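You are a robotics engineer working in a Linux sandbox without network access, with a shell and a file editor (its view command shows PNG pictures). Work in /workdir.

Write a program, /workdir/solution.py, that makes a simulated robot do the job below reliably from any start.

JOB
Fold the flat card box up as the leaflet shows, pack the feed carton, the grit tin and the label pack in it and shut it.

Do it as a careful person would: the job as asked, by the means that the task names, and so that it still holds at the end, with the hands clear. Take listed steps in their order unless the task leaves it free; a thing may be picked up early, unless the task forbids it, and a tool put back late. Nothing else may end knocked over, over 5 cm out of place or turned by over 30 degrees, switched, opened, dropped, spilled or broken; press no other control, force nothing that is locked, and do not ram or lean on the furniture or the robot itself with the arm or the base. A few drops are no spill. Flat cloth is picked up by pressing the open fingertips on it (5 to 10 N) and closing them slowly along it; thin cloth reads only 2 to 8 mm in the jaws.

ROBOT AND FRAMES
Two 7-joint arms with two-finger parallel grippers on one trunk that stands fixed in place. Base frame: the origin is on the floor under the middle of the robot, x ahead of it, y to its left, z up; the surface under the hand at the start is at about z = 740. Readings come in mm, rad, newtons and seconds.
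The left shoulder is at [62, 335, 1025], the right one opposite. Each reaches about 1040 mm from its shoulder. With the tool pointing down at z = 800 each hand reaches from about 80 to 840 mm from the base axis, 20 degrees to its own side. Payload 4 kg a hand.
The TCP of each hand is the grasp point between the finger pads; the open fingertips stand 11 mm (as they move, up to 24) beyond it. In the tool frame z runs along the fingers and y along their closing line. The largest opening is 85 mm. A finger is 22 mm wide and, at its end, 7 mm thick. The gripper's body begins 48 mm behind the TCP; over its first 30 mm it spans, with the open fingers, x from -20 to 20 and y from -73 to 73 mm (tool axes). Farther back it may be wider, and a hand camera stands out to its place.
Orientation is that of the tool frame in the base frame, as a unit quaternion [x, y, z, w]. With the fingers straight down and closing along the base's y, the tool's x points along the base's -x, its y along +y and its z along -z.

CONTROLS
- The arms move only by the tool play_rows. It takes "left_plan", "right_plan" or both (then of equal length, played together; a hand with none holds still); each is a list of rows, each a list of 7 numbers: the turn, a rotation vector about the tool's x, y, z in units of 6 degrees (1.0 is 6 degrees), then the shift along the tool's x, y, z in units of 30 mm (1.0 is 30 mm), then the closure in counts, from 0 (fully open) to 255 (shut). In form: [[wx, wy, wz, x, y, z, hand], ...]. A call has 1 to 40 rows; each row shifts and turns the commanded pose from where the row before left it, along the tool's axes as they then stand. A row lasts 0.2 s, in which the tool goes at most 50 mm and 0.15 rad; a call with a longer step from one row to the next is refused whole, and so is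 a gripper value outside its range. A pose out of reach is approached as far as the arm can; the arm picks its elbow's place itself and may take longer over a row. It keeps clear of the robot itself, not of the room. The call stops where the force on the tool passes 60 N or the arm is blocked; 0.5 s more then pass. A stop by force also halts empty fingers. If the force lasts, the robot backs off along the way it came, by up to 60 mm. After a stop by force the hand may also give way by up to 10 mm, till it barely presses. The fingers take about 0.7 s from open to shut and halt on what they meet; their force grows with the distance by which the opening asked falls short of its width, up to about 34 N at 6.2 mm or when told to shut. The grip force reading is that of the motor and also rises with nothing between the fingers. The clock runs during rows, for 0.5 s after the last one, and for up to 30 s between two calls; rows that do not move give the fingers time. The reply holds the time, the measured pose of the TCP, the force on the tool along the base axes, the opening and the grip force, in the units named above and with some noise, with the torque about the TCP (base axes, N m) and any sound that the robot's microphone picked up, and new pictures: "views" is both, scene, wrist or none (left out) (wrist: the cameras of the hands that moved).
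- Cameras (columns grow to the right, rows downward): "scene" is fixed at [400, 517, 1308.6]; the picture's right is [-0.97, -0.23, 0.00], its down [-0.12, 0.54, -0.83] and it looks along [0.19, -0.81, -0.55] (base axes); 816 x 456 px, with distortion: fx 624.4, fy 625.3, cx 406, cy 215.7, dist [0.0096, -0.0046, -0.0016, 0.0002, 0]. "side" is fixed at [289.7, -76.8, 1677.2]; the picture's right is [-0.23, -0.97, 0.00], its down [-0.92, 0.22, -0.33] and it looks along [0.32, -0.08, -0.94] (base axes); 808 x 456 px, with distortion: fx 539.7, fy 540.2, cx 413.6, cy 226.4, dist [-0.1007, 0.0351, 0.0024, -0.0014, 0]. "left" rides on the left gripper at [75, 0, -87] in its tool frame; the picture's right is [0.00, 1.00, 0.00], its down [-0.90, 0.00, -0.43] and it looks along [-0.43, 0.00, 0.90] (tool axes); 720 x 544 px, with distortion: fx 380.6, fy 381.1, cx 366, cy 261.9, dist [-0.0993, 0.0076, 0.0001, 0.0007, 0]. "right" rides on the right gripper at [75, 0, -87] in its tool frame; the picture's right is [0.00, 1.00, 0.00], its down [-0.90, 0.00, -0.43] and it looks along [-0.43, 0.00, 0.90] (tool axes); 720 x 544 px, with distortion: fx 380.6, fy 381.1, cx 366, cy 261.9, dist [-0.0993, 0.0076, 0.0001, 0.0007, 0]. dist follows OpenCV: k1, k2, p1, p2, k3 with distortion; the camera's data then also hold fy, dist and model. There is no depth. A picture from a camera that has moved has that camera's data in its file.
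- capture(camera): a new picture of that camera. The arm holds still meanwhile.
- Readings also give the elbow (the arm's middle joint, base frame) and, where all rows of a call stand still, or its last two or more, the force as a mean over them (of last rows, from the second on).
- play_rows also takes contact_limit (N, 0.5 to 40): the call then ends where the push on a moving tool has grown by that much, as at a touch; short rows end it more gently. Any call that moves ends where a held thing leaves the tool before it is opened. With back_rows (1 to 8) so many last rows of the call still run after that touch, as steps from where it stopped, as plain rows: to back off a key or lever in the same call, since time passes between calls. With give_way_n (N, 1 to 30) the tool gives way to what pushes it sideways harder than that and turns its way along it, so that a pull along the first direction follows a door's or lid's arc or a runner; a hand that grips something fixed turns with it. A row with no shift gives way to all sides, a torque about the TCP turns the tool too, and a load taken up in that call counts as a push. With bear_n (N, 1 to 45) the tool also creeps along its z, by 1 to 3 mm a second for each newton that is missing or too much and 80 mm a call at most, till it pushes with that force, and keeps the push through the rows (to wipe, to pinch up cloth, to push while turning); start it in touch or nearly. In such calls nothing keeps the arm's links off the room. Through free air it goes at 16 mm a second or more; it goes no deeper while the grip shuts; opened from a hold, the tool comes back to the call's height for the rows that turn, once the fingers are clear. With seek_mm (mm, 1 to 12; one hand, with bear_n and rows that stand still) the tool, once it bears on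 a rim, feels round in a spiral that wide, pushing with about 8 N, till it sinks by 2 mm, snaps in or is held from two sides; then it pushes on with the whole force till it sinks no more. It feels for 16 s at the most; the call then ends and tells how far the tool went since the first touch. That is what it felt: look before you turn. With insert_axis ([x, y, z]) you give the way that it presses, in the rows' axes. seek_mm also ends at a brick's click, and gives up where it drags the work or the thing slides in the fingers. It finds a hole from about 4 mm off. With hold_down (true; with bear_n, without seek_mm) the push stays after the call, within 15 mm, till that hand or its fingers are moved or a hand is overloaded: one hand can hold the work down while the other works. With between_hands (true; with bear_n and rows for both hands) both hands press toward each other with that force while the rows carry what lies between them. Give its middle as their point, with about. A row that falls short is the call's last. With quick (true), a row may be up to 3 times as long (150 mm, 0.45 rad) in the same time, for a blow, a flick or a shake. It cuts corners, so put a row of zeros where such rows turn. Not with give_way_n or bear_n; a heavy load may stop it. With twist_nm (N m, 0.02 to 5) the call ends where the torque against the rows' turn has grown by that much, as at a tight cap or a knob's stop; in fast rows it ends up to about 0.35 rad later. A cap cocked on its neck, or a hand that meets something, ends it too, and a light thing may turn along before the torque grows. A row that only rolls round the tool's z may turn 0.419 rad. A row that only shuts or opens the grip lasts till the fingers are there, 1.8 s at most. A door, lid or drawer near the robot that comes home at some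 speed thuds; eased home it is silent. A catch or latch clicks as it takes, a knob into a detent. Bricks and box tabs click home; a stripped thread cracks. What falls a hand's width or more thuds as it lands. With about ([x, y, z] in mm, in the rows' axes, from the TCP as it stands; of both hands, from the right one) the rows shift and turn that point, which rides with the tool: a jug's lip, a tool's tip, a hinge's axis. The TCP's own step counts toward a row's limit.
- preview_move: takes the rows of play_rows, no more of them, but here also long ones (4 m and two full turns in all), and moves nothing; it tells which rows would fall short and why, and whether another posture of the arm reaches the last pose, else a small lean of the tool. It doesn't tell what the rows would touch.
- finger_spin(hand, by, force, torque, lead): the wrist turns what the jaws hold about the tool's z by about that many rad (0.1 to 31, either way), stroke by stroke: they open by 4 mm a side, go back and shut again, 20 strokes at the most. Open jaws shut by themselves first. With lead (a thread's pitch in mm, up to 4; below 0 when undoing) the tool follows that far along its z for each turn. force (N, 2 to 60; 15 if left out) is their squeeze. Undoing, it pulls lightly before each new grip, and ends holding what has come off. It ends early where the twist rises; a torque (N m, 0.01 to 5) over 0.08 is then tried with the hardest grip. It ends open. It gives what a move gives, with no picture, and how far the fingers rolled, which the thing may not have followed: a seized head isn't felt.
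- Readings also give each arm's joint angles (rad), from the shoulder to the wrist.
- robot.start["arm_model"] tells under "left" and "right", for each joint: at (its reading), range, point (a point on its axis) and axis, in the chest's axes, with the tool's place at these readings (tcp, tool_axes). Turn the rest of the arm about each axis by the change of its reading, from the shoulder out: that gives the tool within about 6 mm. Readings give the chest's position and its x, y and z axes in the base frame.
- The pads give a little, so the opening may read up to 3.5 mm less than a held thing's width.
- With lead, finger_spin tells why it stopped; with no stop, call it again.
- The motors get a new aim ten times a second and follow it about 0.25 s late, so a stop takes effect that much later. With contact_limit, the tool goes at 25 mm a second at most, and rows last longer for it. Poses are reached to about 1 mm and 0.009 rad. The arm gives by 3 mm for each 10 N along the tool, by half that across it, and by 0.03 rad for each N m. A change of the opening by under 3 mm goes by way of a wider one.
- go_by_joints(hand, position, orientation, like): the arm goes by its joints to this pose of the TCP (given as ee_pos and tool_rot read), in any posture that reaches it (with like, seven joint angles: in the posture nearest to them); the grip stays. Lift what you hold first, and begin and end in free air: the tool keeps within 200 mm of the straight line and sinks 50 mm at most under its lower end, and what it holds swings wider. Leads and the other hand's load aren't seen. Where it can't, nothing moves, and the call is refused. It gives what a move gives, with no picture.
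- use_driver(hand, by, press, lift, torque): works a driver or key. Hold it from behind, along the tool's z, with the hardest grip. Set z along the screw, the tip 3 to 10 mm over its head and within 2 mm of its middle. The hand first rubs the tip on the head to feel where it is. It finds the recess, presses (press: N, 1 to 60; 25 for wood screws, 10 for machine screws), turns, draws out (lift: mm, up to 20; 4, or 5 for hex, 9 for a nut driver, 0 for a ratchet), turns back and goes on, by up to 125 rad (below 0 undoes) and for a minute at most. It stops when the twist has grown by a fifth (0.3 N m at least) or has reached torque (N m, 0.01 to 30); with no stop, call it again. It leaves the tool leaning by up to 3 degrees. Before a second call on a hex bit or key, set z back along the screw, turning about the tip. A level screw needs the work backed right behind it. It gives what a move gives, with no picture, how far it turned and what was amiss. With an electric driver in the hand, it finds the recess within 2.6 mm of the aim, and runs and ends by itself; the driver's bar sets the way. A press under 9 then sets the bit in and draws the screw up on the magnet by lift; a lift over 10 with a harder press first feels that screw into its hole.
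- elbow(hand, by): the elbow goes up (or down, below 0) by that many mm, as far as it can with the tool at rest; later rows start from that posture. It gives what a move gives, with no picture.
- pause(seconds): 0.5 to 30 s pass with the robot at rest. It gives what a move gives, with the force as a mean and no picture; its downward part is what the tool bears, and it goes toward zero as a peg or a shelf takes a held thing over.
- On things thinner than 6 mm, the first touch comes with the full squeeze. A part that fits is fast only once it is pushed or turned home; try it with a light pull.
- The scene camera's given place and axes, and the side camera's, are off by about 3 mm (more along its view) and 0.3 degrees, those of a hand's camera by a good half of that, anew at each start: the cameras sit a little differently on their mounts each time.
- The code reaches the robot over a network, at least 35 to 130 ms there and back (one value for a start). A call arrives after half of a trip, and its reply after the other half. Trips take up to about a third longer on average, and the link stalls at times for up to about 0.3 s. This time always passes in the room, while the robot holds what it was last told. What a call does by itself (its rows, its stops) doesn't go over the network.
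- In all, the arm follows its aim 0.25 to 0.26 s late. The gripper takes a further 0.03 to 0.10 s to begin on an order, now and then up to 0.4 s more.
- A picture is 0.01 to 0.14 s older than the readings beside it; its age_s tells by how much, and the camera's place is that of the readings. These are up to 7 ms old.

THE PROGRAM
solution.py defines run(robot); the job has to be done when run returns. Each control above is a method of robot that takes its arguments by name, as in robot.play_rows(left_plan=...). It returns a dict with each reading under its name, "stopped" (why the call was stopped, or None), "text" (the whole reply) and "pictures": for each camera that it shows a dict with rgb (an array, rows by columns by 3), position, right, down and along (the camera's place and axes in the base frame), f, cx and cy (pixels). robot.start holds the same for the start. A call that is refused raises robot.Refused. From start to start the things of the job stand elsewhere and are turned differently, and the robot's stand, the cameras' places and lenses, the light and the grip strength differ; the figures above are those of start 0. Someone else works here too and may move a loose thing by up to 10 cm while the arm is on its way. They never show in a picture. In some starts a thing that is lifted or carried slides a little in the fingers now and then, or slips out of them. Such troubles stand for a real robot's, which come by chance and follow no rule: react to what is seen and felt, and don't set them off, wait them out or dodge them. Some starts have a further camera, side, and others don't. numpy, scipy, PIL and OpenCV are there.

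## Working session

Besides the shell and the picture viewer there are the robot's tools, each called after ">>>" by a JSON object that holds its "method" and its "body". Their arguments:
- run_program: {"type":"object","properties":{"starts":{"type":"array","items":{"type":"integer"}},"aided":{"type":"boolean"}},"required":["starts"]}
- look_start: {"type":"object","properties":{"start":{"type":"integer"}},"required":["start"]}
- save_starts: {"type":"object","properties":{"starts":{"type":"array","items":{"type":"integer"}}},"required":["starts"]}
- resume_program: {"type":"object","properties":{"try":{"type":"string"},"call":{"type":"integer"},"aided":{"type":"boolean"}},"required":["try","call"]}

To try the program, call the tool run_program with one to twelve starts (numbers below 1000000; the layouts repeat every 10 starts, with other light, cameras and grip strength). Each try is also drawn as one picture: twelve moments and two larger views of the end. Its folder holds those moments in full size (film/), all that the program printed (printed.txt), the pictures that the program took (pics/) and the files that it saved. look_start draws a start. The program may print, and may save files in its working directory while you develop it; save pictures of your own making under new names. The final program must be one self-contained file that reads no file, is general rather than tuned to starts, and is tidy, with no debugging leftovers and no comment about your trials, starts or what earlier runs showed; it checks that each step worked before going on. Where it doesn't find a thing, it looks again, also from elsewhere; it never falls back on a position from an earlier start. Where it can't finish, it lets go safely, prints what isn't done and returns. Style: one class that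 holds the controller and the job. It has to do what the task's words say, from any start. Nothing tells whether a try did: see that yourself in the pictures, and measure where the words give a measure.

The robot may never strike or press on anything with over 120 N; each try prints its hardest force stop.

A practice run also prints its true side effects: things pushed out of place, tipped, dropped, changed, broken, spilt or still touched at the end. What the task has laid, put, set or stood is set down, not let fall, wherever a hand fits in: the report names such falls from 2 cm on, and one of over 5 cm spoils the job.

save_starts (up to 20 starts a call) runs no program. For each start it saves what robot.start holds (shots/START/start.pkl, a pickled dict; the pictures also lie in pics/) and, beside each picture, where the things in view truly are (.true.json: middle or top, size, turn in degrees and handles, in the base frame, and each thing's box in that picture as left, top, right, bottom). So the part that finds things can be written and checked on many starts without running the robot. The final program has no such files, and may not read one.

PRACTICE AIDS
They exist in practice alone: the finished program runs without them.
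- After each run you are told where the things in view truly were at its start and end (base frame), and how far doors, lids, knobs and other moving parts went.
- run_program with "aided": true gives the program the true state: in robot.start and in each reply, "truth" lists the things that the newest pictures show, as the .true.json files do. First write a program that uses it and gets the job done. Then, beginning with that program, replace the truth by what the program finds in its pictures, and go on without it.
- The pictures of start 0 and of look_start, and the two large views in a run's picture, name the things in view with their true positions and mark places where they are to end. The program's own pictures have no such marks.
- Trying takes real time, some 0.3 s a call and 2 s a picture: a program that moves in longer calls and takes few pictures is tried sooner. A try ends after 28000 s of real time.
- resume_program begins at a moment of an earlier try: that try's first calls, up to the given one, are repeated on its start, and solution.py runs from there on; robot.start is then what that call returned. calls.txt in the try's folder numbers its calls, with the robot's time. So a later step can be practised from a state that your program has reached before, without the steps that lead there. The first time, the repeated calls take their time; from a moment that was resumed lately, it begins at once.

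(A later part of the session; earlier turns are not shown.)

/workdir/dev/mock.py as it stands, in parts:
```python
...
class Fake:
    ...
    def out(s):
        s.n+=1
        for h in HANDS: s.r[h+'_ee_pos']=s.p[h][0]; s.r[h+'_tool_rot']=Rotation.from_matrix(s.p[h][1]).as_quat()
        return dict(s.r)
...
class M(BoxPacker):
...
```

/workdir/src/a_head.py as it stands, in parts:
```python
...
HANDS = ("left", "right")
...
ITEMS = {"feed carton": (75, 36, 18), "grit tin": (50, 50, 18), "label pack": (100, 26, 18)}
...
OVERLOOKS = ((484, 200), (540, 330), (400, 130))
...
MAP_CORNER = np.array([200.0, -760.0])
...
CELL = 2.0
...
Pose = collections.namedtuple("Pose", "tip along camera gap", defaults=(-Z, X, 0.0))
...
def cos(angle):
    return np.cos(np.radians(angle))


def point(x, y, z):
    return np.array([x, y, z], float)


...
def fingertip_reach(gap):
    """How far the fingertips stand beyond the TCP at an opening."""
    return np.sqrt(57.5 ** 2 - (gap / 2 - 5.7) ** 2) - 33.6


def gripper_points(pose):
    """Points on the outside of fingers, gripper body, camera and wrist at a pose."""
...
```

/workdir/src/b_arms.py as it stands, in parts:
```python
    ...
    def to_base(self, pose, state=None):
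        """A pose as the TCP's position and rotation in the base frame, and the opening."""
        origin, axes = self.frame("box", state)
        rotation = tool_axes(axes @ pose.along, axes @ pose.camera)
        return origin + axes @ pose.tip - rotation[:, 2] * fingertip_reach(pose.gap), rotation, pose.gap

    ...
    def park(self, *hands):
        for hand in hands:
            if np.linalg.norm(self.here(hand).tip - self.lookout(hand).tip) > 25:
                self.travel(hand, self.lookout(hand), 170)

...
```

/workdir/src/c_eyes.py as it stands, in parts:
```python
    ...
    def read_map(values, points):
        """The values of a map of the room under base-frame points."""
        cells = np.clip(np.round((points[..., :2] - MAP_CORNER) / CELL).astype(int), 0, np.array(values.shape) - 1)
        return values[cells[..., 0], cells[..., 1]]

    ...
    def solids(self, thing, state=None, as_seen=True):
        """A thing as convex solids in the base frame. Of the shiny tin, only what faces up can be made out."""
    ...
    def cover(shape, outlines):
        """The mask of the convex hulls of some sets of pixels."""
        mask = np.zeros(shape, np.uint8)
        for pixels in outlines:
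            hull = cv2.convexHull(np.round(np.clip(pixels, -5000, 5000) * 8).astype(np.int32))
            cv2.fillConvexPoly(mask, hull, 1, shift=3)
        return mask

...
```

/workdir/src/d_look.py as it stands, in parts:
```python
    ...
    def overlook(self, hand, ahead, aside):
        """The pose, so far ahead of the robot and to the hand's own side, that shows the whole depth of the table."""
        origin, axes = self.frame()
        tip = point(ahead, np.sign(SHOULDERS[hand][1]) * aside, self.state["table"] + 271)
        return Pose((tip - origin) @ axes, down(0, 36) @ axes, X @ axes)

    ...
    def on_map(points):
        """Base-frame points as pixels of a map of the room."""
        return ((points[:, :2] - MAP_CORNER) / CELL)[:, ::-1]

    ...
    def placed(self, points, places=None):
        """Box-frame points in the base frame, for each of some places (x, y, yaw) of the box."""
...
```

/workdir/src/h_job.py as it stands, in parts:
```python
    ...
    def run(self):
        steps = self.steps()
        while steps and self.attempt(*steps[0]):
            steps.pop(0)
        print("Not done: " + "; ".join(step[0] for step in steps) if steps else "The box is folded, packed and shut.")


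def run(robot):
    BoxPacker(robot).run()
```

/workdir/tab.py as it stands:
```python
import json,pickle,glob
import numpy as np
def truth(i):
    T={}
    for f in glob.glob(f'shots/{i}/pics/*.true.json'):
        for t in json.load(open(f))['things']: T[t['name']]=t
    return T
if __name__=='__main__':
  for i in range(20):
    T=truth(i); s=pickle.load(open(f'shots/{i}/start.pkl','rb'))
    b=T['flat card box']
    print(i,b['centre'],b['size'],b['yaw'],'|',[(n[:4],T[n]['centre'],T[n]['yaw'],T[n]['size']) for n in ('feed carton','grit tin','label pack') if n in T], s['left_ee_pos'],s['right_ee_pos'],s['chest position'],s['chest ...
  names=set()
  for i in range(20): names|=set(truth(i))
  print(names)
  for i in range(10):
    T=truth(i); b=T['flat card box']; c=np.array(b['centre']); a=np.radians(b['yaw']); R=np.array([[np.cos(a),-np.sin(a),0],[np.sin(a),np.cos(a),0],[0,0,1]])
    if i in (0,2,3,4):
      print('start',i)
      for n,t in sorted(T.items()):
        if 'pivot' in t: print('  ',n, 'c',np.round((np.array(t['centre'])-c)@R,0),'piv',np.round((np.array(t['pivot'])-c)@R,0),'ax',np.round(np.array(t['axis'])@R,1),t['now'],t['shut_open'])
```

```bash
cd /workdir && cat src/f_pack.py src/g_shut.py
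```

```text
    # ------------------------------------------------------------------ packing

    @staticmethod
    def gripping(foot, heading, pitch, roll, gap):
        """The pose of jaws round a thing that lies along a heading, as low as their lean allows."""
        along = down(roll, pitch) @ np.array([heading, np.cross(Z, heading), Z])
        return Pose(foot + (1.5 + 11 * abs(sin(pitch)) + (gap / 2 + 7) * abs(sin(roll))) * Z, along, heading, gap)

    def taking(self, thing, grasp, slack):
        """The pose round a thing where it lies, with the jaws so much wider than it."""
        (origin, axes), foot = self.frame(), self.frame(thing)[0]
        heading = turn(Z, self.state[thing, "yaw"] + grasp.spin)[:, 0]
        return self.gripping((foot - origin) @ axes, heading @ axes, grasp.pitch, grasp.roll, self.size(thing)[1] + slack)

    def putting(self, thing, grasp, slack):
        """The pose round a thing where it is let go in the box."""
        (x, y), width = SPOTS[thing], self.size(thing)[1]
        return self.gripping(point(x, max(y, FINGER_ROOM + width / 2), CARD), X, grasp.pitch, grasp.roll / 2, width + slack)

    def surroundings(self, thing, margin):
        """The map of heights round a thing. What is packed already lies at its spot."""
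        origin, axes = self.frame()
        for packed in set(ITEMS) - self.found:
            self.place_model(packed, origin + axes @ point(*SPOTS[packed], CARD), axes[:, 0])
        return self.heights(["box", *set(ITEMS) - {thing}], margin)

    def keeps_apart(self, hand, pose):
        """Whether a hand at a pose stays clear of the other one where that waits."""
        apart = pose.tip - 250 * pose.along - self.lookout(OTHER[hand]).tip
        return np.hypot(max(apart[0], 0), max(apart[1] if hand == self.back else -apart[1], 0)) > 115

    def choose_grasp(self, thing):
        """The most upright grasp that has room at the thing and reaches both the thing and the box."""
        is_round = self.is_round(thing)
        grasps = itertools.product(HANDS, range(0, 360, 15 if is_round else 180),
                                   range(-20, 31, 5), [0] if is_round else range(-20, 21, 4))
        options, heights = [], {margin: self.surroundings(thing, margin) for margin in (2, 8)}
        for grasp in itertools.starmap(Grasp, grasps):
            take, put = self.taking(thing, grasp, SLACK), self.putting(thing, grasp, 0)
            spare = min(self.spare_reach(grasp.hand, shifted(pose, lift * Z)) for pose in (take, put) for lift in (0, CARRY))
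            if take.camera[0] > -0.5 and spare > -8 and self.keeps_apart(grasp.hand, take):
                across = abs(self.state[thing, "y"] - SHOULDERS[grasp.hand][1])
                awkward = abs(grasp.pitch) + 3 * abs(grasp.roll) - 15 * take.camera[0] + across / 20
                options += [(awkward - min(spare, 15) - 3 * margin, margin, grasp) for margin in heights]
        for _, margin, grasp in sorted(options):
            take = self.taking(thing, grasp, SLACK)
            coming = [gripper_points(shifted(take, -back * take.along)) + 2 * Z for back in (0, 12, 24)]
            span = take.gap / 2 * np.cross(take.along, take.camera)
            between = take.tip + 12 * Z + np.linspace(-span, span, 16)
            if self.is_clear(np.vstack([*coming, between]), heights[margin]):
                return grasp
        return None

    def way_clear(self, thing):
        """The shortest free way, in the base frame, to where the jaws get round a thing."""
        before, outline = self.state, self.solids(thing, as_seen=False)[0]
        raised = self.surroundings(thing, 0) > self.state[thing, "z"] + 8
        ways = [point(x, y, 0) for x, y in itertools.product(range(-72, 73, 8), repeat=2)]
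        for way in sorted(ways, key=np.linalg.norm)[1:]:
            overlaps = [raised[self.cover(raised.shape, [self.on_map(outline + share * way)]) > 0].sum() for share in (0, 0.5, 1)]
            if max(overlaps) == overlaps[0]:
                self.state = {**before, (thing, "x"): before[thing, "x"] + way[0], (thing, "y"): before[thing, "y"] + way[1]}
                grasp, self.state = self.choose_grasp(thing), before
                if grasp:
                    return way + 7 * unit(way)
        raise Setback("there is no room for the jaws round it")

    def drag_clear(self, thing):
        """Gives the jaws room at a thing: one that lies on the box is drawn aside by pressing on its top."""
        (origin, axes), (foot, turned) = self.frame(), self.frame(thing)
        top = (foot + turned[:, 2] * self.size(thing)[2] - origin) @ axes
        if abs(top[0]) > 80 or not -72 < top[1] < 254:
            return self.make_room("packing", wide=True)
        way = self.way_clear(thing)
        if top[1] < 72:
            hand, end = self.front, -Y
            self.park(*HANDS)
            self.hold(self.back, point(0, 170, CARD), -45, 20)
        else:
            hand, end = self.back, Y
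            self.hold_front_wall(45, 15)
        poses = [Pose(top + 4 * unit(way) @ axes, -Z, camera) for camera in (X, end)]
        pose = max(poses, key=lambda each: self.is_clear(gripper_points(each), self.surroundings(thing, 2)))
        self.travel(hand, shifted(pose, 35 * Z))
        self.move(hand, shifted(pose, -15 * Z), contact_limit=3)
        self.bear(hand, 7)
        self.follow(hand, [(self.aim[hand][0] + way, self.aim[hand][1], 0)], step=6)
        self.move(hand, self.here(hand), shifted(self.here(hand), 40 * Z), step=10)
        self.place_model(thing, foot + way, turned[:, 0])
        self.let_go()
        self.park(*HANDS)
        self.look(hand)

    def hover(self, thing):
        """Brings a hand over a thing, following it where it has been moved, and gives the grasp."""
        just_found = False
        for _ in range(5):
            grasp = self.choose_grasp(thing)
            if not grasp:
                self.drag_clear(thing)
            else:
                take = self.taking(thing, grasp, SLACK)
                self.park(OTHER[grasp.hand])
                view = self.view_from(grasp.hand, shifted(take, -80 * take.along), 130)
                if self.locate(thing, [view], 140) or just_found:
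                    seen, just_found = self.taking(thing, grasp, SLACK), False
                    if np.linalg.norm(seen.tip - take.tip) < 12 and seen.camera @ take.camera > cos(12):
                        return grasp
                    continue
            self.find(thing)
            just_found = True
        raise Setback("no hand gets round it")

    def pick_up(self, thing, grasp):
        hand, width = grasp.hand, self.size(thing)[1]
        take = self.taking(thing, grasp, SLACK)
        self.move(hand, shifted(take, -28 * take.along))
        if self.move(hand, take, contact_limit=5):
            if self.here(hand).tip[2] > take.tip[2] + 6:
                raise Setback("the fingers came down on something")
            self.state[thing, "z"] += self.here(hand).tip[2] - take.tip[2] + 2
        self.move(hand, *[self.taking(thing, grasp, 4)] * 2)
        self.set_gap(hand, width - 7)
        if thing in self.strayed and self.reading[hand + "_finger_gap"] < width - 5:
            self.state[thing, "stance"] = ON_EDGE
            width = self.size(thing)[1]
            self.set_gap(hand, width - 7)
        if not width - 5 < self.reading[hand + "_finger_gap"] < width + 6:
            raise Setback("the jaws haven't got it")

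    def set_down(self, thing, grasp):
        """Carries the held thing over its spot, allows for how it sits in the jaws, and lowers it till it touches."""
        hand, (origin, axes) = grasp.hand, self.frame()
        take, put = self.taking(thing, grasp, -7), self.putting(thing, grasp, -7)
        grip = put.tip[2] - CARD
        self.move(hand, shifted(take, CARRY * Z), shifted(take, CARRY * Z + (put.tip - take.tip) * [0.3, 0.3, 0]), step=25, carrying=True)
        target = put
        for _ in range(3):
            self.move(hand, shifted(target, CARRY * Z), step=25, carrying=True)
            held, heading = origin + axes @ (self.here(hand).tip - grip * Z), axes @ put.camera
            target = shifted(put, -self.seat(thing, self.view(hand), held, heading) @ axes)
            self.move(hand, shifted(target, CARRY * Z), shifted(target, 26 * Z), step=20, carrying=True)
            self.move(hand, shifted(target, -8 * Z), contact_limit=3, carrying=True)
            if self.here(hand).tip[2] < target.tip[2] + 11:
                break
        else:
            raise Setback("it doesn't come down on the box's floor")
        self.place_model(thing, origin + axes @ (put.tip - grip * Z), axes @ put.camera)
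        rest = shifted(self.here(hand), 0.5 * Z)._replace(gap=self.size(thing)[1] + 10)
        self.move(hand, rest, rest, rest, shifted(rest, -28 * rest.along), step=15)

    def seat(self, thing, view, foot, heading):
        """How far the held thing sits from where it should in the jaws, as far as a view shows."""
        best, offset = 0.5, np.zeros(3)
        for slip in (0, -9, 9, -18, 18):
            self.place_model(thing, foot + slip * heading, heading)
            quality = self.fit(thing, [view], spans=(24, 12, 6, 3))
            if quality > best + 0.05:
                best, offset = quality, self.frame(thing)[0] - foot
        return offset

    def place_model(self, thing, foot, heading):
        values = *(foot - self.state["table"] * Z), np.degrees(np.arctan2(heading[1], heading[0])), 0.0
        self.state.update(zip(((thing, key) for key in ("x", "y", "z", "yaw", "tilt")), values))

    def push_to_spot(self, thing, grasp):
        """Pushes a thing from where it was let go toward the front wall, with the narrow side of shut fingers."""
        (x, y), half = SPOTS[thing], self.size(thing)[1] / 2
        options = [(hand, Pose(point(x, y + half + 12, CARD + 7), down(0, pitch), Y if hand == self.back else -Y))
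                   for pitch in (0, 10, 20) for hand in (grasp.hand, OTHER[grasp.hand])]
        hand, end = max(options, key=lambda option: min(self.spare_reach(*option), 10))
        start = shifted(end, (FINGER_ROOM + half - y + 8) * Y)
        self.park(OTHER[hand])
        self.travel(hand, shifted(start, -25 * start.along), 70)
        self.move(hand, start, end, contact_limit=6)
        self.move(hand, shifted(self.here(hand), 5 * Y), shifted(start, -60 * start.along), step=20)

    def lies_inside(self, thing, leeway):
        """Looks whether a thing lies in the box, that near to its spot and out of the way of lid and flap."""
        self.park(*HANDS)
        view, before = self.look(self.back if SPOTS[thing][1] < 0 else self.front), dict(self.state)
        origin, axes = self.frame()
        self.place_model(thing, origin + CARD * Z, axes[:, 0])
        if not self.locate(thing, [view], 85):
            self.state = before
            return False
        corners = (self.solids(thing, as_seen=False)[0] - origin) @ axes
        return bool((corners > (-75.5, -58, -10)).all() and (corners < (75.5, 70, 57)).all()
                    and np.linalg.norm(corners.mean(axis=0)[:2] - SPOTS[thing]) < leeway)

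    def transfer(self, thing):
        """Takes a thing from wherever it lies to its spot."""
        self.park(*HANDS)
        self.look(self.back)
        grasp = self.hover(thing)
        try:
            self.pick_up(thing, grasp)
            self.set_down(thing, grasp)
            if SPOTS[thing][1] - self.size(thing)[1] / 2 < FINGER_ROOM - 4:
                self.push_to_spot(thing, grasp)
            if not self.lies_inside(thing, 12):
                raise Setback("it doesn't lie at its spot")
        except Setback:
            self.strayed.add(thing)
            here = self.here(grasp.hand)
            if here.gap < self.size(thing)[1] < self.reading[grasp.hand + "_finger_gap"] + 5:
                self.move(grasp.hand, shifted(here, -here.tip[2] * Z), contact_limit=3)
            raise

    def pack(self, thing):
        """Packs a thing. After several setbacks, any place in the box that lets it shut will do."""
        self.let_go()
        if self.retry < 3 or not self.lies_inside(thing, 100):
            self.transfer(thing)
        self.found.discard(thing)

    # ------------------------------------------------------------------ shutting

    def raise_lid(self):
        """Holds lid and back wall up for a while, so that they stay high enough to reach under."""
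        top = 84, 6, 20
        self.lift_by_flap(top)
        self.note(self.robot.pause(seconds=15))
        self.lead_lid(top, (45, 0, 66))
        self.release_flap(45)
        if self.state["back wall"] < 24:
            raise Setback("it lies too flat")

    @staticmethod
    def leaning_on(spot, normal, lean):
        """The pose of shut fingers that touch a surface with that edge of their tips which is nearest to it."""
        return Pose(spot + 7 * np.tanh(4 * ray(lean) @ normal) * ray(lean), down(lean))

    def swing_lid_over(self):
        """Pushes back wall and lid over from behind, and frees the front hand."""
        self.hold_front_wall(62, 20)
        self.travel(self.back, Pose(point(0, 270, 62), down(-60)), 200)
        self.state.update({"back wall": 50, "lid": 38})
        way = ((14, 0, 60), (25, 0, 64), (35, 0, 66), (45, 0, 66), (55, 0, 65), (65, 3, 62), (75, 10, 60),
               (82, 20, 55), (86, 32, 55), (88, 45, 55), (89, 56, 55))
        self.move(self.back, *[self.leaning_on(*on_lid(wall, lid, 92), -lean) for wall, lid, lean in way], step=15)
        self.holder = None
        self.move(self.front, self.here(self.front), Pose(point(0, -72, 64), down(62)), Pose(point(0, -100, 66), down(62)), step=12)
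        self.move(self.back, self.leaning_on(*on_lid(90, 63, 92), -55), step=15)

    def tuck_flap(self):
        """Takes lid and flap between the jaws, bends the flap in, and leads it down behind the front wall."""
        def on_top(lid, from_edge=18):
            return on_lid(90, lid, 133 - from_edge)[0] + 3 * Y

        def astride(lid, flap, from_edge=18, down_flap=26):
            return self.jaws_between(on_lid(90, lid, down_flap, flap)[0] + 3 * Y, on_top(lid, from_edge))

        def work(*poses):
            self.move(self.front, *[pose for pose in poses for _ in range(2)], step=8)

        first = shifted(astride(63, 45), -3 * Y)
        self.move(self.front, Pose(point(0, -115, 90), down(50)), Pose(point(0, -90, 150), down(15), X, first.gap))
        self.move(self.front, *[shifted(first, point(0, -5, 25))] * 2, first, step=15)
        self.move(self.back, *[Pose(point(0, y, z), down(-50)) for y, z in ((10, 125), (95, 100), (92, 40))])
        self.move(self.back, self.leaning_on(point(0, 71, 40), Y, -50), step=6)
        work(*[shifted(astride(63, flap), -3 * Y) for flap in (60, 72)], *[astride(63, flap) for flap in range(84, 121, 12)])
        work(astride(66, 122), astride(69, 122), astride(72, 120, 19, 24), astride(75, 114, 20, 21), astride(78, 106, 21, 18))
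        work(*[self.jaws_between(point(0, y, z), on_top(78, 22)) for y, z in ((-70, 60), (-80, 56))])
        for lid in (81, 85, 88, 90.5):
            work(self.jaws_between(point(0, -80, 56 - 1.2 * (lid - 77)), on_top(lid, 24)))
            if lid < 90 and self.force(self.front)[2] > 7:
                raise Setback("the flap has come down on the front wall")
        clear = shifted(self.here(self.front), 3 * Z)._replace(gap=65)
        self.move(self.front, clear, clear, clear, shifted(clear, 40 * Z), step=15)
        self.move(self.back, Pose(point(0, 100, 50), down(-45)), Pose(point(0, 130, 150), down(-45)))

    def shut_lid(self):
        self.swing_lid_over()
        self.tuck_flap()
        self.park(*HANDS)
        self.state.update({"back wall": 90, "lid": 90, "flap": 90})
        self.look(self.front, "back wall+lid", "lid")
        if self.state["back wall"] + self.state["lid"] < 168:
            self.state["flap"] = 58
            raise Setback("it has sprung open")
```

```bash
cd /workdir && sed -n 296,345p runs/065_start104/log.txt | cut -c1-170; ls runs/065_start104/pics | sed -n 1,200p | tr '\n' ' '; cat dev/sheet.py
```

```text
258   travel r tip[ 85.3  -0.7 160.6] d[ 0.4 -0.7  0.6] F[ 0.   0.5 -0.5] g0.1
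260   travel r tip[ -67.1 -167.6  193.4] d[ 0.8  2.6 -1.6] F[ 0.7 -0.7  0.3] g0.1
261   travel l tip[-46.  282.4 269.9] d[-1.2  1.2 -1.1] F[-0.5 -0.3 -0.5] g0.3
263   travel l tip[-67.3 248.4 194.4] d[ 0.7 -1.5 -0.6] F[ 0.3 -0.  -0.7] g0.3
264   travel r tip[ -47.5 -117.6  271.1] d[-0.5  1.2  0. ] F[-0.1 -0.6 -0.9] g0.1
265 locate feed carton True q0.30 [805.9 188.2  -0.8  81.4   1.    0. ] None [277.1 267.6  -0.8]
265 locate grit tin True q1.00 [782.1 -35.    0.   -0.1   0.    0. ] None [252.   44.5   0. ]
265 locate label pack True q1.00 [ 676.8 -312.5    0.    12.6    0.     0. ] None [ 145.1 -232.4    0. ]
266   travel r tip[ -68.  -170.9  193.9] d[-0.1 -0.9 -1.1] F[-1.   0.3  0.5] g0.1
267 look l () True q0.96 [530.4 -81.1   0.4]  fw=90 wt=85 iw=95 fl=62 ns=90 nfe=90 nbe=93 nw=96 fs=90 ffe=90 fbe=93 fw=88
267 grasp Grasp(hand='left', spin=0, pitch=0, roll=-12)
268   travel l tip[259.9 271.9  86.9] d[-1.   1.8  1.4] F[ 1.   0.1 -0.1] g48.7
269 locate feed carton True q1.00 [805.2 186.2  -1.8  81.8  -0.1   0. ] None [276.7 265.4  -1.8]
270   pick_up l tip[271.7 265.3  33.5] d[ 0.8 -0.9 -0.1] F[0.8 1.2 0.1] g48.7
271   pick_up l tip[277.7 263.5   6.5] d[ 1.1 -1.8  0.2] F[-0.3  0.2  2. ] g48.7
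272   pick_up l tip[277.1 263.4   5.6] d[ 0.4 -2.1  0.3] F[-0.3  0.5  2.5] g39.7
273   pick_up l tip[276.9 263.3   4.5] d[ 0.  -2.1  0.3] F[-1.2  0.7  2.6] g38.0
274   set_down l tip[187.3 183.4  63.7] d[ 2.   0.7 -0.5] F[ 0.3  0.7 -0.7] g38.0
275   set_down l tip[-27.3 -11.4  67.3] d[ 0.7 -1.3  0.6] F[-0.6  0.3 -0.3] g38.0
276 inhand [ 1.6 -0.1  0. ]
277   set_down l tip[-28.7 -11.6  32.2] d[ 0.9 -1.7 -0.5] F[ 0.7  0.6 -0.3] g38.0
278    ! stopped in row 1 (left hand): the force on the tool changed by as much as was asked; the commanded pose now lies on the row's line, as far along as the tool got
278   set_down l tip[-29.2 -12.    9.2] d[ 0.4 -2.1 10.5] F[-0.1 -0.2  0.1] g38.0
279   set_down l tip[-29.5  -6.8  37.8] d[-0.2  2.2  0.2] F[-1.3  0.3 -0.1] g45.6
280   travel l tip[-28.2  29.1  34.1] d[-0.2  1.2 -0.9] F[1.  1.  0.1] g0.0
281   push_to_spot l tip[-27.3   3.1  10.4] d[0.7 1.2 0.4] F[-0.  -1.   0.3] g0.0
282   push_to_spot l tip[-26.8  28.5  70.2] d[1.1 0.6 0.2] F[0.1 0.7 0.1] g0.0
283   travel l tip[-67.4 250.4 194.2] d[ 0.5  0.3 -0.8] F[-0.9  0.7 -0.1] g0.0
284 look l () True q0.96 [530.5 -81.5   0.4]  fw=90 wt=85 iw=95 fl=62 ns=90 nfe=90 nbe=93 nw=96 fs=90 ffe=90 fbe=93 fw=88
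284 locate feed carton True q1.00 [ 504.2 -110.7   -0.3    1.4   -0.3    0. ] None [-26.5 -29.   -0.3]
284 end [530.5 -81.5   0.4]  fw=90 wt=85 iw=95 fl=62 ns=90 nfe=90 nbe=93 nw=96 fs=90 ffe=90 fbe=93 fw=88
284 ===== packing the grit tin 658s
285 look l () True q0.96 [530.6 -81.6   0.4]  fw=90 wt=85 iw=95 fl=62 ns=90 nfe=90 nbe=93 nw=96 fs=90 ffe=90 fbe=93 fw=88
285 grasp Grasp(hand='right', spin=15, pitch=15, roll=0)
286   travel r tip[229.9  39.   80.8] d[-1.9 -0.5 -0.8] F[-0.6 -0.6 -0.4] g62.6
287 locate grit tin True q1.00 [782.6 -35.5   0.    0.2   0.    0. ] None [252.3  44.2   0. ]
288   pick_up r tip[245.2  43.1  31.7] d[-0.2  0.7  0.3] F[ 0.3 -0.6  0. ] g63.0
289   pick_up r tip[250.9  44.3   4.9] d[-1.5  0.1  0.6] F[ 1.  -0.5 -0.4] g62.3
290   pick_up r tip[252.4  44.    4.4] d[ 0.  -0.1  0. ] F[-0.5  0.   0. ] g53.7
291   pick_up r tip[252.7  44.2   2.7] d[-0.1 -0.1  0.1] F[ 0.4  1.  -0.9] g49.1
292   set_down r tip[188.2  29.8  65.4] d[-1.1 -0.2  1. ] F[-0.1  0.1 -0.9] g49.1
293   set_down r tip[42.8 -3.3 68. ] d[ 0.8 -0.3  0.6] F[-0.1 -1.2 -0.3] g49.1
294 inhand [-0.7  0.8  0. ]
295   set_down r tip[42.7 -4.  33.1] d[ 0.  -0.2 -0.3] F[ 0.2 -0.3  0.1] g49.1
296    ! stopped in row 1 (right hand): the force on the tool changed by as much as was asked; the commanded pose now lies on the row's line, as far along as the tool go
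296   set_down r tip[43.5 -3.9  5.9] d[ 0.8 -0.1  6.5] F[-0.3  0.4 -0.1] g49.1
297   set_down r tip[35.5 -3.7 31.3] d[-0.8  0.3 -2.1] F[-0.2  0.1  0.5] g59.5
298   travel r tip[42.  41.6 34.2] d[-0.1 -0.5 -0.8] F[ 0.6 -0.5  0.7] g0.0
299   push_to_spot r tip[41.4 15.2 11.3] d[-0.7 -0.9  1.3] F[-0.2  0.8 -0.8] g0.0
300   push_to_spot r tip[42.9 41.8 70.4] d[ 0.8 -0.3  0.4] F[-0.1  0.  -0.2] g0.0
000_left.json 000_left.png 000_right.json 000_right.png 000_scene.json 000_scene.png 000_side.json 000_side.png 007_left.json 007_left.png 008_right.json 008_right.png 012_right.json 012_right.png 020_right.json 020_right.png 021_left.json 021_left.png 022_left.json 022_left.png 028_right.json 028_right.png 047_right.json 047_right.png 051_right.json 051_right.png 061_right.json 061_right.png 062_left.json 062_left.png 068_right.json 068_right.png 086_right.json 086_right.png 087_right.json 087_right.png 096_right.json 096_right.png 097_right.json 097_right.png 106_right.json 106_right.png 107_right.json 107_right.png 123_right.json 123_right.png 124_right.json 124_right.png 136_right.json 136_right.png 177_right.json 177_right.png 181_right.json 181_right.png 185_left.json 185_left.png 193_left.json 193_left.png 194_left.json 194_left.png 202_left.json 202_left.png 205_right.json 205_right.png 212_left.json 212_left.png 226_left.json 226_left.png 229_right.json 229_right.png 233_left.json 233_left.png 246_left.json 246_left.png 249_right.json 249_right.png 255_left.json 255_left.png 269_left.json 269_left.png 270_left.json 270_left.png 284_left.json 284_left.png 287_left.json 287_left.png 289_left.json 289_left.png 297_right.json 297_right.png 299_right.json 299_right.png 301_right.json 301_right.png 304_left.json 304_left.png 307_right.json 307_right.png 309_left.json 309_left.png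 312_left.json 312_left.png 319_left.json 319_left.png 327_left.json 327_left.png 328_left.json 328_left.png 331_right.json 331_right.png 338_right.json 338_right.png 346_left.json 346_left.png 347_left.json 347_left.png 349_right.json 349_right.png 357_right.json 357_right.png 362_right.json 362_right.png 363_right.json 363_right.png 368_left.json 368_left.png 380_left.json 380_left.png 402_right.json 402_right.png import sys,glob,cv2,numpy as np
# sheet.py out cols scale run:call[:x,y,w,h] ...
def picmap(run):
    calls=[int(l.split()[0]) for l in open(f'runs/{run}/calls.txt') if l.strip().endswith('capture')]
    fs=[f for f in sorted(glob.glob(f'runs/{run}/pics/*.png')) if '/000_' not in f]
    return dict(zip(calls,fs))
out,cols,sc=sys.argv[1],int(sys.argv[2]),float(sys.argv[3]); ims=[]
for a in sys.argv[4:]:
    a=a.split(':'); m=picmap(a[0]); c=min(m,key=lambda k:abs(k-int(a[1]))); im=cv2.imread(m[c])
    if len(a)>2: x,y,w,h=map(int,a[2].split(',')); im=im[y:y+h,x:x+w]
    im=cv2.resize(im,(int(720*sc),int(544*sc)),interpolation=cv2.INTER_AREA); cv2.putText(im,f"{a[0][4:]} {c} {m[c].split('/')[-1][:-4]}",(4,14),0,0.45,(0,0,255),1); ims.append(im)
while len(ims)%cols: ims.append(ims[0]*0)
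cv2.imwrite(out,np.vstack([np.hstack(ims[i:i+cols]) for i in range(0,len(ims),cols)]))
```

```bash
cd /workdir && grep -n -B8 -A45 RETREAT runs/065_start100/log.txt | cut -c1-170 | head -80
```

```text
351-303   pick_up r tip[271.4 -28.9   1.3] d[-0.4 -0.3 -0.2] F[ 0.3  0.3 -0.4] g38.7
352-304   pick_up r tip[271.3 -28.9   2.7] d[-0.5 -0.4  1.2] F[-0.1  0.7 -0.1] g30.0
353-305   pick_up r tip[271.1 -28.6   1.4] d[-0.6 -0.1  0.6] F[ 0.2 -0.6  0.7] g25.9
354-306    ! stopped in row 7 (right hand): the held thing left the tool; the commanded pose is now the measured one
355-306   set_down r tip[189.7 -10.9  62.5] d[-0.6  0.4  1. ] F[-1.  -0.3 -0.7] g22.5
356-307    ! stopped in row 1 (right hand): the held thing left the tool; the commanded pose is now the measured one
357-308   transfer r tip[188.4 -10.9   0.1] d[-1.3  0.   0.1] F[0.1 0.7 1.5] g18.4
358-308   transfer r tip[188.4 -10.9   0.1] d[-1.3  0.   0.1] F[0.1 0.7 1.5] g18.4
359:308 RETREAT <run_path>.Setback: stopped in row 7 (right hand): the held thing left the tool; the commanded pose is now the measured one
360-309   retreat l tip[-79.1 258.5 223.4] d[-0.3 -0.2  0.5] F[-0.5 -0.2  0.1] g0.4
361-310   travel l tip[-68.1 249.  194.3] d[-0.1 -1.  -0.7] F[-1.2 -0.6  0.1] g0.4
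362-311   retreat r tip[187.7 -11.2  29.8] d[-0.1  0.5 -0.4] F[ 1.4  0.5 -0.7] g28.4
363-312   travel r tip[ -67.6 -169.8  193.4] d[ 0.3  0.2 -1.6] F[-0.3  0.5 -0.8] g0.1
364-313 look l () True q0.97 [ 451.3 -182.8  348.6]  fw=90 wt=85 iw=95 fl=61 ns=90 nfe=90 nbe=93 nw=96 fs=90 ffe=90 fbe=93 fw=86
365-314   travel l tip[-35.3   0.2 159.3] d[-0.4  0.2 -0.7] F[ 0.4 -0.1 -0.2] g0.4
366-316   travel l tip[ 85.2   1.1 160.4] d[0.1 1.1 0.4] F[ 0.4 -0.5  0.3] g0.4
367-318   travel l tip[-45.  381.6 270.1] d[-1.3 -0.1 -0.8] F[-0.1 -0.1 -0.1] g0.4
368-320   travel l tip[-69.1 250.7 195.2] d[-1.1  0.8  0.2] F[0.4 0.4 0.4] g0.4
369-321   travel r tip[ 35.6  -9.4 271.1] d[0.2 1.1 0.1] F[-0.6  0.2 -0.3] g0.1
370-322 locate label pack True q1.00 [ 688.5 -253.9   -0.8  -70.8    0.1    0. ] None [246.6 -22.9  -0.8]
371-323   travel r tip[ -69.  -168.9  195.1] d[-0.9  1.1  0.2] F[-0.4  0.3 -0.3] g0.1
372-324 look l () True q0.97 [ 451.3 -182.6  348.6]  fw=90 wt=85 iw=95 fl=61 ns=90 nfe=90 nbe=93 nw=96 fs=90 ffe=90 fbe=93 fw=86
373-324 grasp Grasp(hand='right', spin=0, pitch=0, roll=0)
374-325   travel r tip[245.9 -24.1  80.3] d[-0.7 -0.9 -0.4] F[ 0.5 -0.2  0.1] g38.7
375-326 locate label pack True q1.00 [ 686.9 -254.     2.6  -70.5   -4.7    0. ] None [245.  -23.4   2.6]
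376-327   pick_up r tip[243.9 -23.6  32.3] d[-1.2 -0.2  0.2] F[-0.4  1.4 -0.1] g38.7
377-328   pick_up r tip[245.2 -22.9   4.5] d[0.1 0.5 0.4] F[-0.3 -0.7 -0.8] g38.7
378-329   pick_up r tip[245.4 -22.9   4.5] d[0.3 0.6 0.3] F[-1.1 -0.   0.6] g30.1
379-330   pick_up r tip[245.5 -22.8   3.9] d[0.4 0.6 0.4] F[-0.4  0.2 -0.1] g25.9
380-331   set_down r tip[171.7  -8.8  64.5] d[ 0.3 -1.1  0.4] F[-0.2  1.1  0.2] g25.9
381-332   set_down r tip[-0.  28.6 65.6] d[ 0.  -0.4  1.1] F[-1.1  0.2  0.6] g25.9
382-333 inhand [-0.8 -1.   0. ]
383-334   set_down r tip[ 0.5 29.4 30.8] d[-0.2 -0.6  0.3] F[ 1.4 -0.3 -0.7] g25.9
384-335    ! stopped in row 1 (right hand): the force on the tool changed by as much as was asked; the commanded pose now lies on the row's line, as far along as the tool
385-335   set_down r tip[ 1.  30.1  7.1] d[ 0.2  0.1 10.6] F[ 0.  -0.5  0.8] g25.9
386-336   set_down r tip[ 1.3 29.7 36.2] d[ 0.2 -0.4  0.6] F[-0.2  0.3 -0.3] g36.0
387-337   travel r tip[ -68.4 -169.9  194.7] d[-0.5  0.1 -0.3] F[0.4 0.4 0.7] g0.0
388-338 look r () True q0.87 [ 450.1 -182.7  348.4]  fw=90 wt=85 iw=95 fl=61 ns=90 nfe=90 nbe=93 nw=96 fs=90 ffe=90 fbe=93 fw=88
389-338 locate label pack True q1.00 [ 455.7 -157.7    8.8  -11.2    0.8    0. ] None [ 0.5 25.7  8.8]
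390-338 end [ 450.1 -182.7  348.4]  fw=90 wt=85 iw=95 fl=61 ns=90 nfe=90 nbe=93 nw=96 fs=90 ffe=90 fbe=93 fw=88
391-338 ===== raising the lid 731s
392-338 place lid None
393-339 look r () True q0.86 [ 450.2 -182.7  348.3]  fw=90 wt=85 iw=95 fl=61 ns=90 nfe=90 nbe=93 nw=96 fs=90 ffe=90 fbe=93 fw=89
394-340   travel r tip[ -1.2 -64.4  73.6] d[-1.1  0.1  0.4] F[ 0.4 -0.5 -0.6] g0.0
395-341   hold r tip[ -0.5 -64.4  56.5] d[-0.4  0.1  0.3] F[-0.5  0.4  3.2] g0.0
396-342   bear r tip[ -0.3 -66.3  55.1] d[ 0.1  1.2 10.8] F[-1.   0.9 25.6] g0.0
397-343   bear r tip[ -0.2 -64.7  55.5] d[1.1 1.3 7. ] F[ 0.3  1.8 18.1] g0.0
398-344 look l ('flap',) True q0.96 [ 451.3 -182.9  348.6]  fw=90 wt=85 iw=95 fl=61 ns=90 nfe=90 nbe=93 nw=96 fs=90 ffe=90 fbe=93 fw=86
399-345   travel l tip[ -0.4 296.4  80.1] d[-0.4 -0.  -0.5] F[ 0.4 -0.1  0.3] g30.0 oF[ 1.1  1.6 17.2]
400-346   lift_by_flap l tip[ -0.  261.6  18.3] d[ 0.  -0.9  0.1] F[ 1.1 -0.3  0.3] g30.0 oF[ 1.5  2.6 17.2]
401-347   lift_by_flap l tip[ -1.2 257.3  18.5] d[-1.1 -4.8  0.6] F[ 0.1 -5.   0.4] g2.9 oF[ 1.   2.1 17.1]
402-348   lead_lid l tip[ -1.2  69.7 202.1] d[-1.  -0.3 -0. ] F[-0.6  0.9  0.1] g3.1 oF[ 0.3 -1.5 17.1]
403-350   lead_lid l tip[ -0.  192.  148.8] d[-0.1 -1.   0. ] F[-1.2 -0.3 -1.5] g3.1 oF[ 1.   2.7 15.8]
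404-351   release_flap l tip[ -0.3 197.4 148.2] d[-0.3  0.6 -1.7] F[-1.  -0.9 -2. ] g3.1 oF[ 0.8 -0.4 17.5]
```

```bash
cd /workdir && cat dev/mock.py && ls dev && nproc
```

```text
exec(open('dev/tv.py').read())
import sys
class Refused(Exception): pass
class Fake:
    Refused=Refused
    def __init__(s,i):
        s.start=pickle.load(open(f'shots/{i}/start.pkl','rb')); s.r={k:v for k,v in s.start.items() if k!='pictures'}; s.r.update(text='',stopped=None); s.i=i; s.t=0; s.n=0; s.low={}
        s.p={h:(np.array(s.r[h+'_ee_pos'],float),Rotation.from_quat(s.r[h+'_tool_rot']).as_matrix()) for h in HANDS}
    def out(s):
        s.n+=1
        for h in HANDS: s.r[h+'_ee_pos']=s.p[h][0]; s.r[h+'_tool_rot']=Rotation.from_matrix(s.p[h][1]).as_quat()
        return dict(s.r)
    def go_by_joints(s,hand,position,orientation,like):
        s.p[hand]=np.array(position),Rotation.from_quat(orientation).as_matrix(); s.t+=4; return s.out()
    def pause(s,seconds): s.t+=seconds; return s.out()
    def play_rows(s,**k):
        for h in HANDS:
            for row in k.get(h+'_plan',[]):
                p,R_=s.p[h]; d=np.array(row[3:6])*30; w=np.radians(np.array(row[:3])*6)
                assert np.linalg.norm(d)<=50 and np.linalg.norm(w)<=0.15
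                s.p[h]=p+R_@d,R_@cv2.Rodrigues(w)[0]; s.r[h+'_finger_gap']=85.5-row[6]*0.335+(7 if s.b.holding else 0); s.t+=0.2
                wr=s.p[h][0]-310*s.p[h][1][:,2]; dist=np.linalg.norm(wr-SHOULDERS[h]); a=s.low.get(h,(999,0)); s.low[h]=(min(a[0],dist),max(a[1],dist))
        s.t+=0.6; return s.out()
    def capture(s,camera):
        s.n+=1; return {'pictures':{camera:pic([f for f in sorted(glob.glob(f'runs/049_start{s.i}/pics/00[6-9]_*.png')) if camera in f][0])}}
class M(BoxPacker):
    holding=False
    def calibrate(s,v): s.park(*HANDS)
    def view(s,h): return super().view(h) if s.ground is None else None
    def fit(s,*a,**k): return super().fit(*a,**k) if s.ground is None else 0
    def locate(s,t,v,within=None):
        if s.ground is None: return super().locate(t,v,within)
        return within!=85 or t in s.inside and (s.state.update({(t,'x'):s.placed(point(*SPOTS[t],0)[None])[0,0],(t,'y'):s.placed(point(*SPOTS[t],0)[None])[0,1]}) or True)
    def find_box(s,v,*c): return True
    def bear(s,*a): pass
    def force(s,h): return np.array([0,0,5.])+(14*sys._getframe(1).f_locals['out'] if sys._getframe(1).f_code.co_name=='lift_edge' else 0)
    def press_tabs(s,*a): super().press_tabs(*a); s.clicks=2
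    def pick_up(s,t,g):
        s.holding=True; print('     ',t,g,s.taking(t,g,0).tip); super().pick_up(t,g); s.holding=False; s.inside.add(t)
    def lift_by_flap(s,t):
        s.holding=True; r=super().lift_by_flap(t); s.holding=False; return r
    def choose_place(s,st,w):
        t=time.time(); p=super().choose_place(st,w)
        if p is not None or s.stage_fits(st,np.array([[s.state['box',k] for k in ('x','y','yaw')]]),s.heights(s.found,4))[0]<0: print('      place',st,p,round(time.time()-t,1))
        return p
    def attempt(s,name,*a):
        s.robot.low={}; r=super().attempt(name,*a)
        w={h:np.round(v).tolist() for h,v in s.robot.low.items() if v[0]<275 or v[1]>722}
        if w: print('  ',name,w)
        return r
for i in map(int,sys.argv[1:]):
    r=Fake(i); b=M(r); r.b=b; b.inside=set(); print('layout',i); b.run(); print('   calls',r.n,'t',round(r.t))
audit.py
base.py
col.py
drops.py
e1.py
e10.py
e11.py
e12.py
e13.py
e14.py
e15.py
e16.py
e17.py
e18.py
e19.py
e2.py
e20.py
e21.py
e22.py
e23.py
e24.py
e25.py
e26.py
e27.py
e28.py
e29.py
e3.py
e30.py
e31.py
e32.py
e33.py
e34.py
e35.py
e36.py
e37.py
e4.py
e5.py
e6.py
e7.py
e8.py
e9.py
ed.py
harness.py
labels.py
locs.py
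mock.py
mont.py
p1.py
p2.py
p3.py
qs.py
sheet.py
t_drop.py
t_m.py
top.py
top2.py
tv.py
vis.py
x_bw.py
x_drop.py
2
```

```bash
cd /workdir && cat dev/tv.py && cat > dev/rmock.py <<'EOF'
# random layouts on the real table maps: planner, reach and clearance only
import sys,io,contextlib,copy
src=open('dev/mock.py').read().split("for i in map(int,sys.argv")[0]; exec(src)
MAPS={}
def base(i):
    if i not in MAPS:
        r=Fake(i); b=M(r); r.b=b; b.inside=set(); b.survey(); MAPS[i]=(b.ground.copy(),b.relief.copy(),dict(b.state))
    return MAPS[i]
def mask(b,t,grow=0):
    m=b.cover(b.ground.shape,[b.on_map(p) for p in b.solids(t,as_seen=False)])
    return cv2.dilate(m,cv2.getStructuringElement(cv2.MORPH_ELLIPSE,(grow+1,grow+1)))>0
class F2(Fake):
    check=False
    def play_rows(s,**k):
        for h in HANDS:
            rows=k.get(h+'_plan',[])
            for row in rows:
                super().play_rows(**{h+'_plan':[row]}); s.n-=1; s.t-=0.6
                if s.check:
                    p,R_=s.p[h]; gap=max(0,85.5-row[6]*0.335)
                    pts=gripper_points(Pose(p+R_[:,2]*fingertip_reach(min(gap,85)),R_[:,2],R_[:,0],gap))
                    z=np.maximum(pts[:,2]-s.b.state['table'],0)
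                    for name,hm in s.hm.items():
                        d=(s.b.read_map(hm,pts)-z).max()
                        if d>3: s.hits[(s.step,name,h)]=max(s.hits.get((s.step,name,h),0),round(float(d)))
        s.t+=0.6; return s.out()
class M2(M):
    def survey(s):
        i,rng=s.robot.i,s.rng
        g,rel,st=base(i); s.ground,s.relief,s.state=g,rel,dict(st)
        for hand in HANDS:
            p,R_,_=s.to_base(s.overlook(hand,*OVERLOOKS[0])); s.robot.p[hand]=p,R_; s.aim[hand]=p,R_; s.gap[hand]=0
        s.reading=s.robot.out()
        front=MAP_CORNER[0]+CELL*np.flatnonzero(g.any(axis=1))[0]
        while True:
            yaw=180*rng.integers(2)+np.clip(rng.normal()*11,-24,24)
            s.state.update({('box','x'):rng.uniform(455,675),('box','y'):rng.uniform(-290,130),('box','yaw'):yaw})
            s.mirror,s.front,s.back=(1,'right','left') if cos(yaw)>0 else (-1,'left','right')
            mid=s.placed(point(0,60,0)[None])[0]
            taken=mask(s,'box',20)
            if not (-330<mid[1]<110) or (taken&~g).any(): continue
            for t in ITEMS:
                for _ in range(300):
                    s.state.update({(t,'x'):rng.uniform(620,840),(t,'y'):rng.uniform(-330,230),(t,'yaw'):rng.uniform(-180,180)})
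                    m=mask(s,t,CLEAR)
                    if not (m&taken).any() and not (m&~g).any(): taken|=m; break
                else: break
            else: break
        s.found=set(ITEMS); s.desc=[tuple(round(s.state[t,k]) for k in ('x','y','yaw')) for t in ['box',*ITEMS]]
        s.park(*HANDS); s.robot.check=True
    def attempt(s,name,*a):
        r=s.robot; r.step=name
        if s.ground is not None:
            r.hm={'room':s.relief}; r.hm.update({t:18.*mask(s,t) for t in s.found if t not in name})
        return super().attempt(name,*a)
    def slide_box(s,hand,pose,place):
        a=np.array([s.state['box',k] for k in ('x','y','yaw')]); st=dict(s.state)
        for sh in np.linspace(0,1,21):
            s.state={**st,**dict(zip([('box',k) for k in ('x','y','yaw')],a+sh*(place-a)))}
            m=mask(s,'box')
            for t in s.found:
                o=int((m&mask(s,t)).sum())
                if o>2: s.robot.hits[(s.robot.step,'slide '+t,'')]=max(o,s.robot.hits.get((s.robot.step,'slide '+t,''),0))
        s.state=st; return super().slide_box(hand,pose,place)
CLEAR=int(sys.argv[3]) if len(sys.argv)>3 else 14
for seed in range(int(sys.argv[1]),int(sys.argv[2])):
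    r=F2(seed%10); r.hits={}; b=M2(r); r.b=b; b.inside=set(); b.rng=np.random.default_rng(seed)
    o=io.StringIO()
    with contextlib.redirect_stdout(o):
        try: b.run()
        except Exception as e: print('CRASH',repr(e))
    L=o.getvalue().splitlines()
    bad=[l.strip() for l in L if 'Setback' in l or 'Not done' in l or 'CRASH' in l or ('place' in l and 'None' in l) or "{'" in l]
    print(seed,b.desc,'moves',sum('place' in l and 'None' not in l for l in L),'' if bad or r.hits else 'ok',flush=True)
    for l in dict.fromkeys(bad): print('      ',l[:200])
    if r.hits: print('       HITS',r.hits)
EOF
python3 - <<'EOF'
import sys; sys.argv=['x']
exec(open('/workdir/dev/mock.py').read().split("for i in map(int,sys.argv")[0])
from scipy.ndimage import distance_transform_edt as edt
for i in range(10):
    r=Fake(i); b=M(r); r.b=b; b.inside=set(); b.survey()
    ms={t:b.cover(b.ground.shape,[b.on_map(p) for p in b.solids(t,as_seen=False)])>0 for t in ['box',*ITEMS]}
    d={t:edt(~m)*CELL for t,m in ms.items()}; dg=edt(b.ground)*CELL
    rows=np.flatnonzero(b.ground.any(axis=1))
    print(i,'front',MAP_CORNER[0]+CELL*rows[0],'mid',np.round(b.placed(point(0,60,0)[None])[0,:2]),'to box',[round(d['box'][ms[t]].min()) for t in ITEMS],'between',[round(d[a][ms[c]].min()) for a,c in itertools.combinations(ITEMS,2)],'to edge',[round(dg[m].min()) for m in ms.values()])
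EOF
```

```text
import sys,pickle,time,json,glob,base64,zlib; sys.path.insert(0,'.')
from tab import truth
exec(''.join(open(f).read() for f in sorted(glob.glob('src/*.py'))))
np.set_printoptions(precision=1,suppress=True,linewidth=200)
class R:
    start=pickle.load(open('shots/1/start.pkl','rb'))
def new(state=None):
    b=BoxPacker(R)
    if state: b.__dict__.update(pickle.loads(zlib.decompress(base64.b64decode(open(state).read())))[1])
    for t in ['box',*ITEMS]: b.state.setdefault((t,'stance'),0); b.state.setdefault((t,'tilt'),0)
    return b
def pic(f):
    p=json.load(open(f.replace('.png','.json'))); p=p.get('camera',p) if isinstance(p.get('camera'),dict) else p
    p['rgb']=cv2.imread(f)[...,::-1].copy(); return p
def view(b,f):
    p=pic(f); h='left' if 'left' in f else 'right'; C=np.array([[0,1,0],unit([-.9,0,-.43]),unit([-.43,0,.9])]); Rt=np.array([p['right'],p['down'],p['along']]).T@C
    b.reading={**b.reading,h+'_ee_pos':np.array(p['position'])-Rt@[75,0,-87],h+'_tool_rot':Rotation.from_matrix(Rt).as_quat(),h+'_finger_gap':0.1}
    v=b.make_view('left' if 'left' in f else 'right',p)
    lens=np.array([[p["f"],0,p["cx"]],[0,p.get("fy",p["f"]),p["cy"]],[0,0,1]])
    v['bgr']=cv2.undistort(np.ascontiguousarray(p['rgb'][...,::-1]),lens,np.array(p['dist'],float),None,v['lens']); return v
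def draw(b,v,things,im=None):
    im=v['bgr'].copy() if im is None else im
    for t in things:
        for part in b.solids(t):
            cv2.polylines(im,[cv2.convexHull(np.round(np.clip(b.project(v,part,b.state),-5000,5000)*8).astype(np.int32))],True,(255,0,255),1,cv2.LINE_AA,3)
    return im
def grey(m): return cv2.cvtColor((np.clip(m*127+128,0,255)).astype(np.uint8),cv2.COLOR_GRAY2BGR)
def picmap(run):
    calls=[int(l.split()[0]) for l in open(f'runs/{run}/calls.txt') if l.strip().endswith('capture')]
    fs=[f for f in sorted(glob.glob(f'runs/{run}/pics/*.png')) if '/000_' not in f]
    assert len(calls)==len(fs),(len(calls),len(fs))
    return dict(zip(calls,fs))
def state_before(run,call):
    return [f for f in sorted(glob.glob(f'runs/{run}/state_*.txt')) if int(f[-8:-4])<=call][-1]
0 front 318.0 mid [ 527. -193.] to box [19, 32, 30] between [102, 235, 86] to edge [70, 84, 56, 44]
1 front 372.0 mid [525.  12.] to box [87, 72, 40] between [62, 48, 168] to edge [12, 30, 80, 90]
2 front 468.0 mid [ 658. -160.] to box [50, 90, 35] between [61, 139, 88] to edge [56, 116, 92, 48]
3 front 372.0 mid [ 649. -307.] to box [164, 69, 12] between [58, 227, 163] to edge [50, 54, 160, 18]
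4 front 370.0 mid [594.  -5.] to box [42, 19, 67] between [146, 424, 236] to edge [34, 60, 28, 134]
5 front 320.0 mid [532. -15.] to box [35, 22, 7] between [44, 370, 283] to edge [38, 37, 20, 146]
6 front 420.0 mid [594.  29.] to box [16, 78, 36] between [202, 349, 123] to edge [34, 62, 52, 144]
7 front 420.0 mid [ 570. -127.] to box [56, 44, 59] between [224, 61, 122] to edge [18, 76, 54, 40]
8 front 370.0 mid [541. -69.] to box [23, 48, 46] between [26, 98, 24] to edge [44, 44, 40, 44]
9 front 320.0 mid [471. -45.] to box [58, 34, 82] between [64, 162, 71] to edge [18, 48, 100, 56]
```

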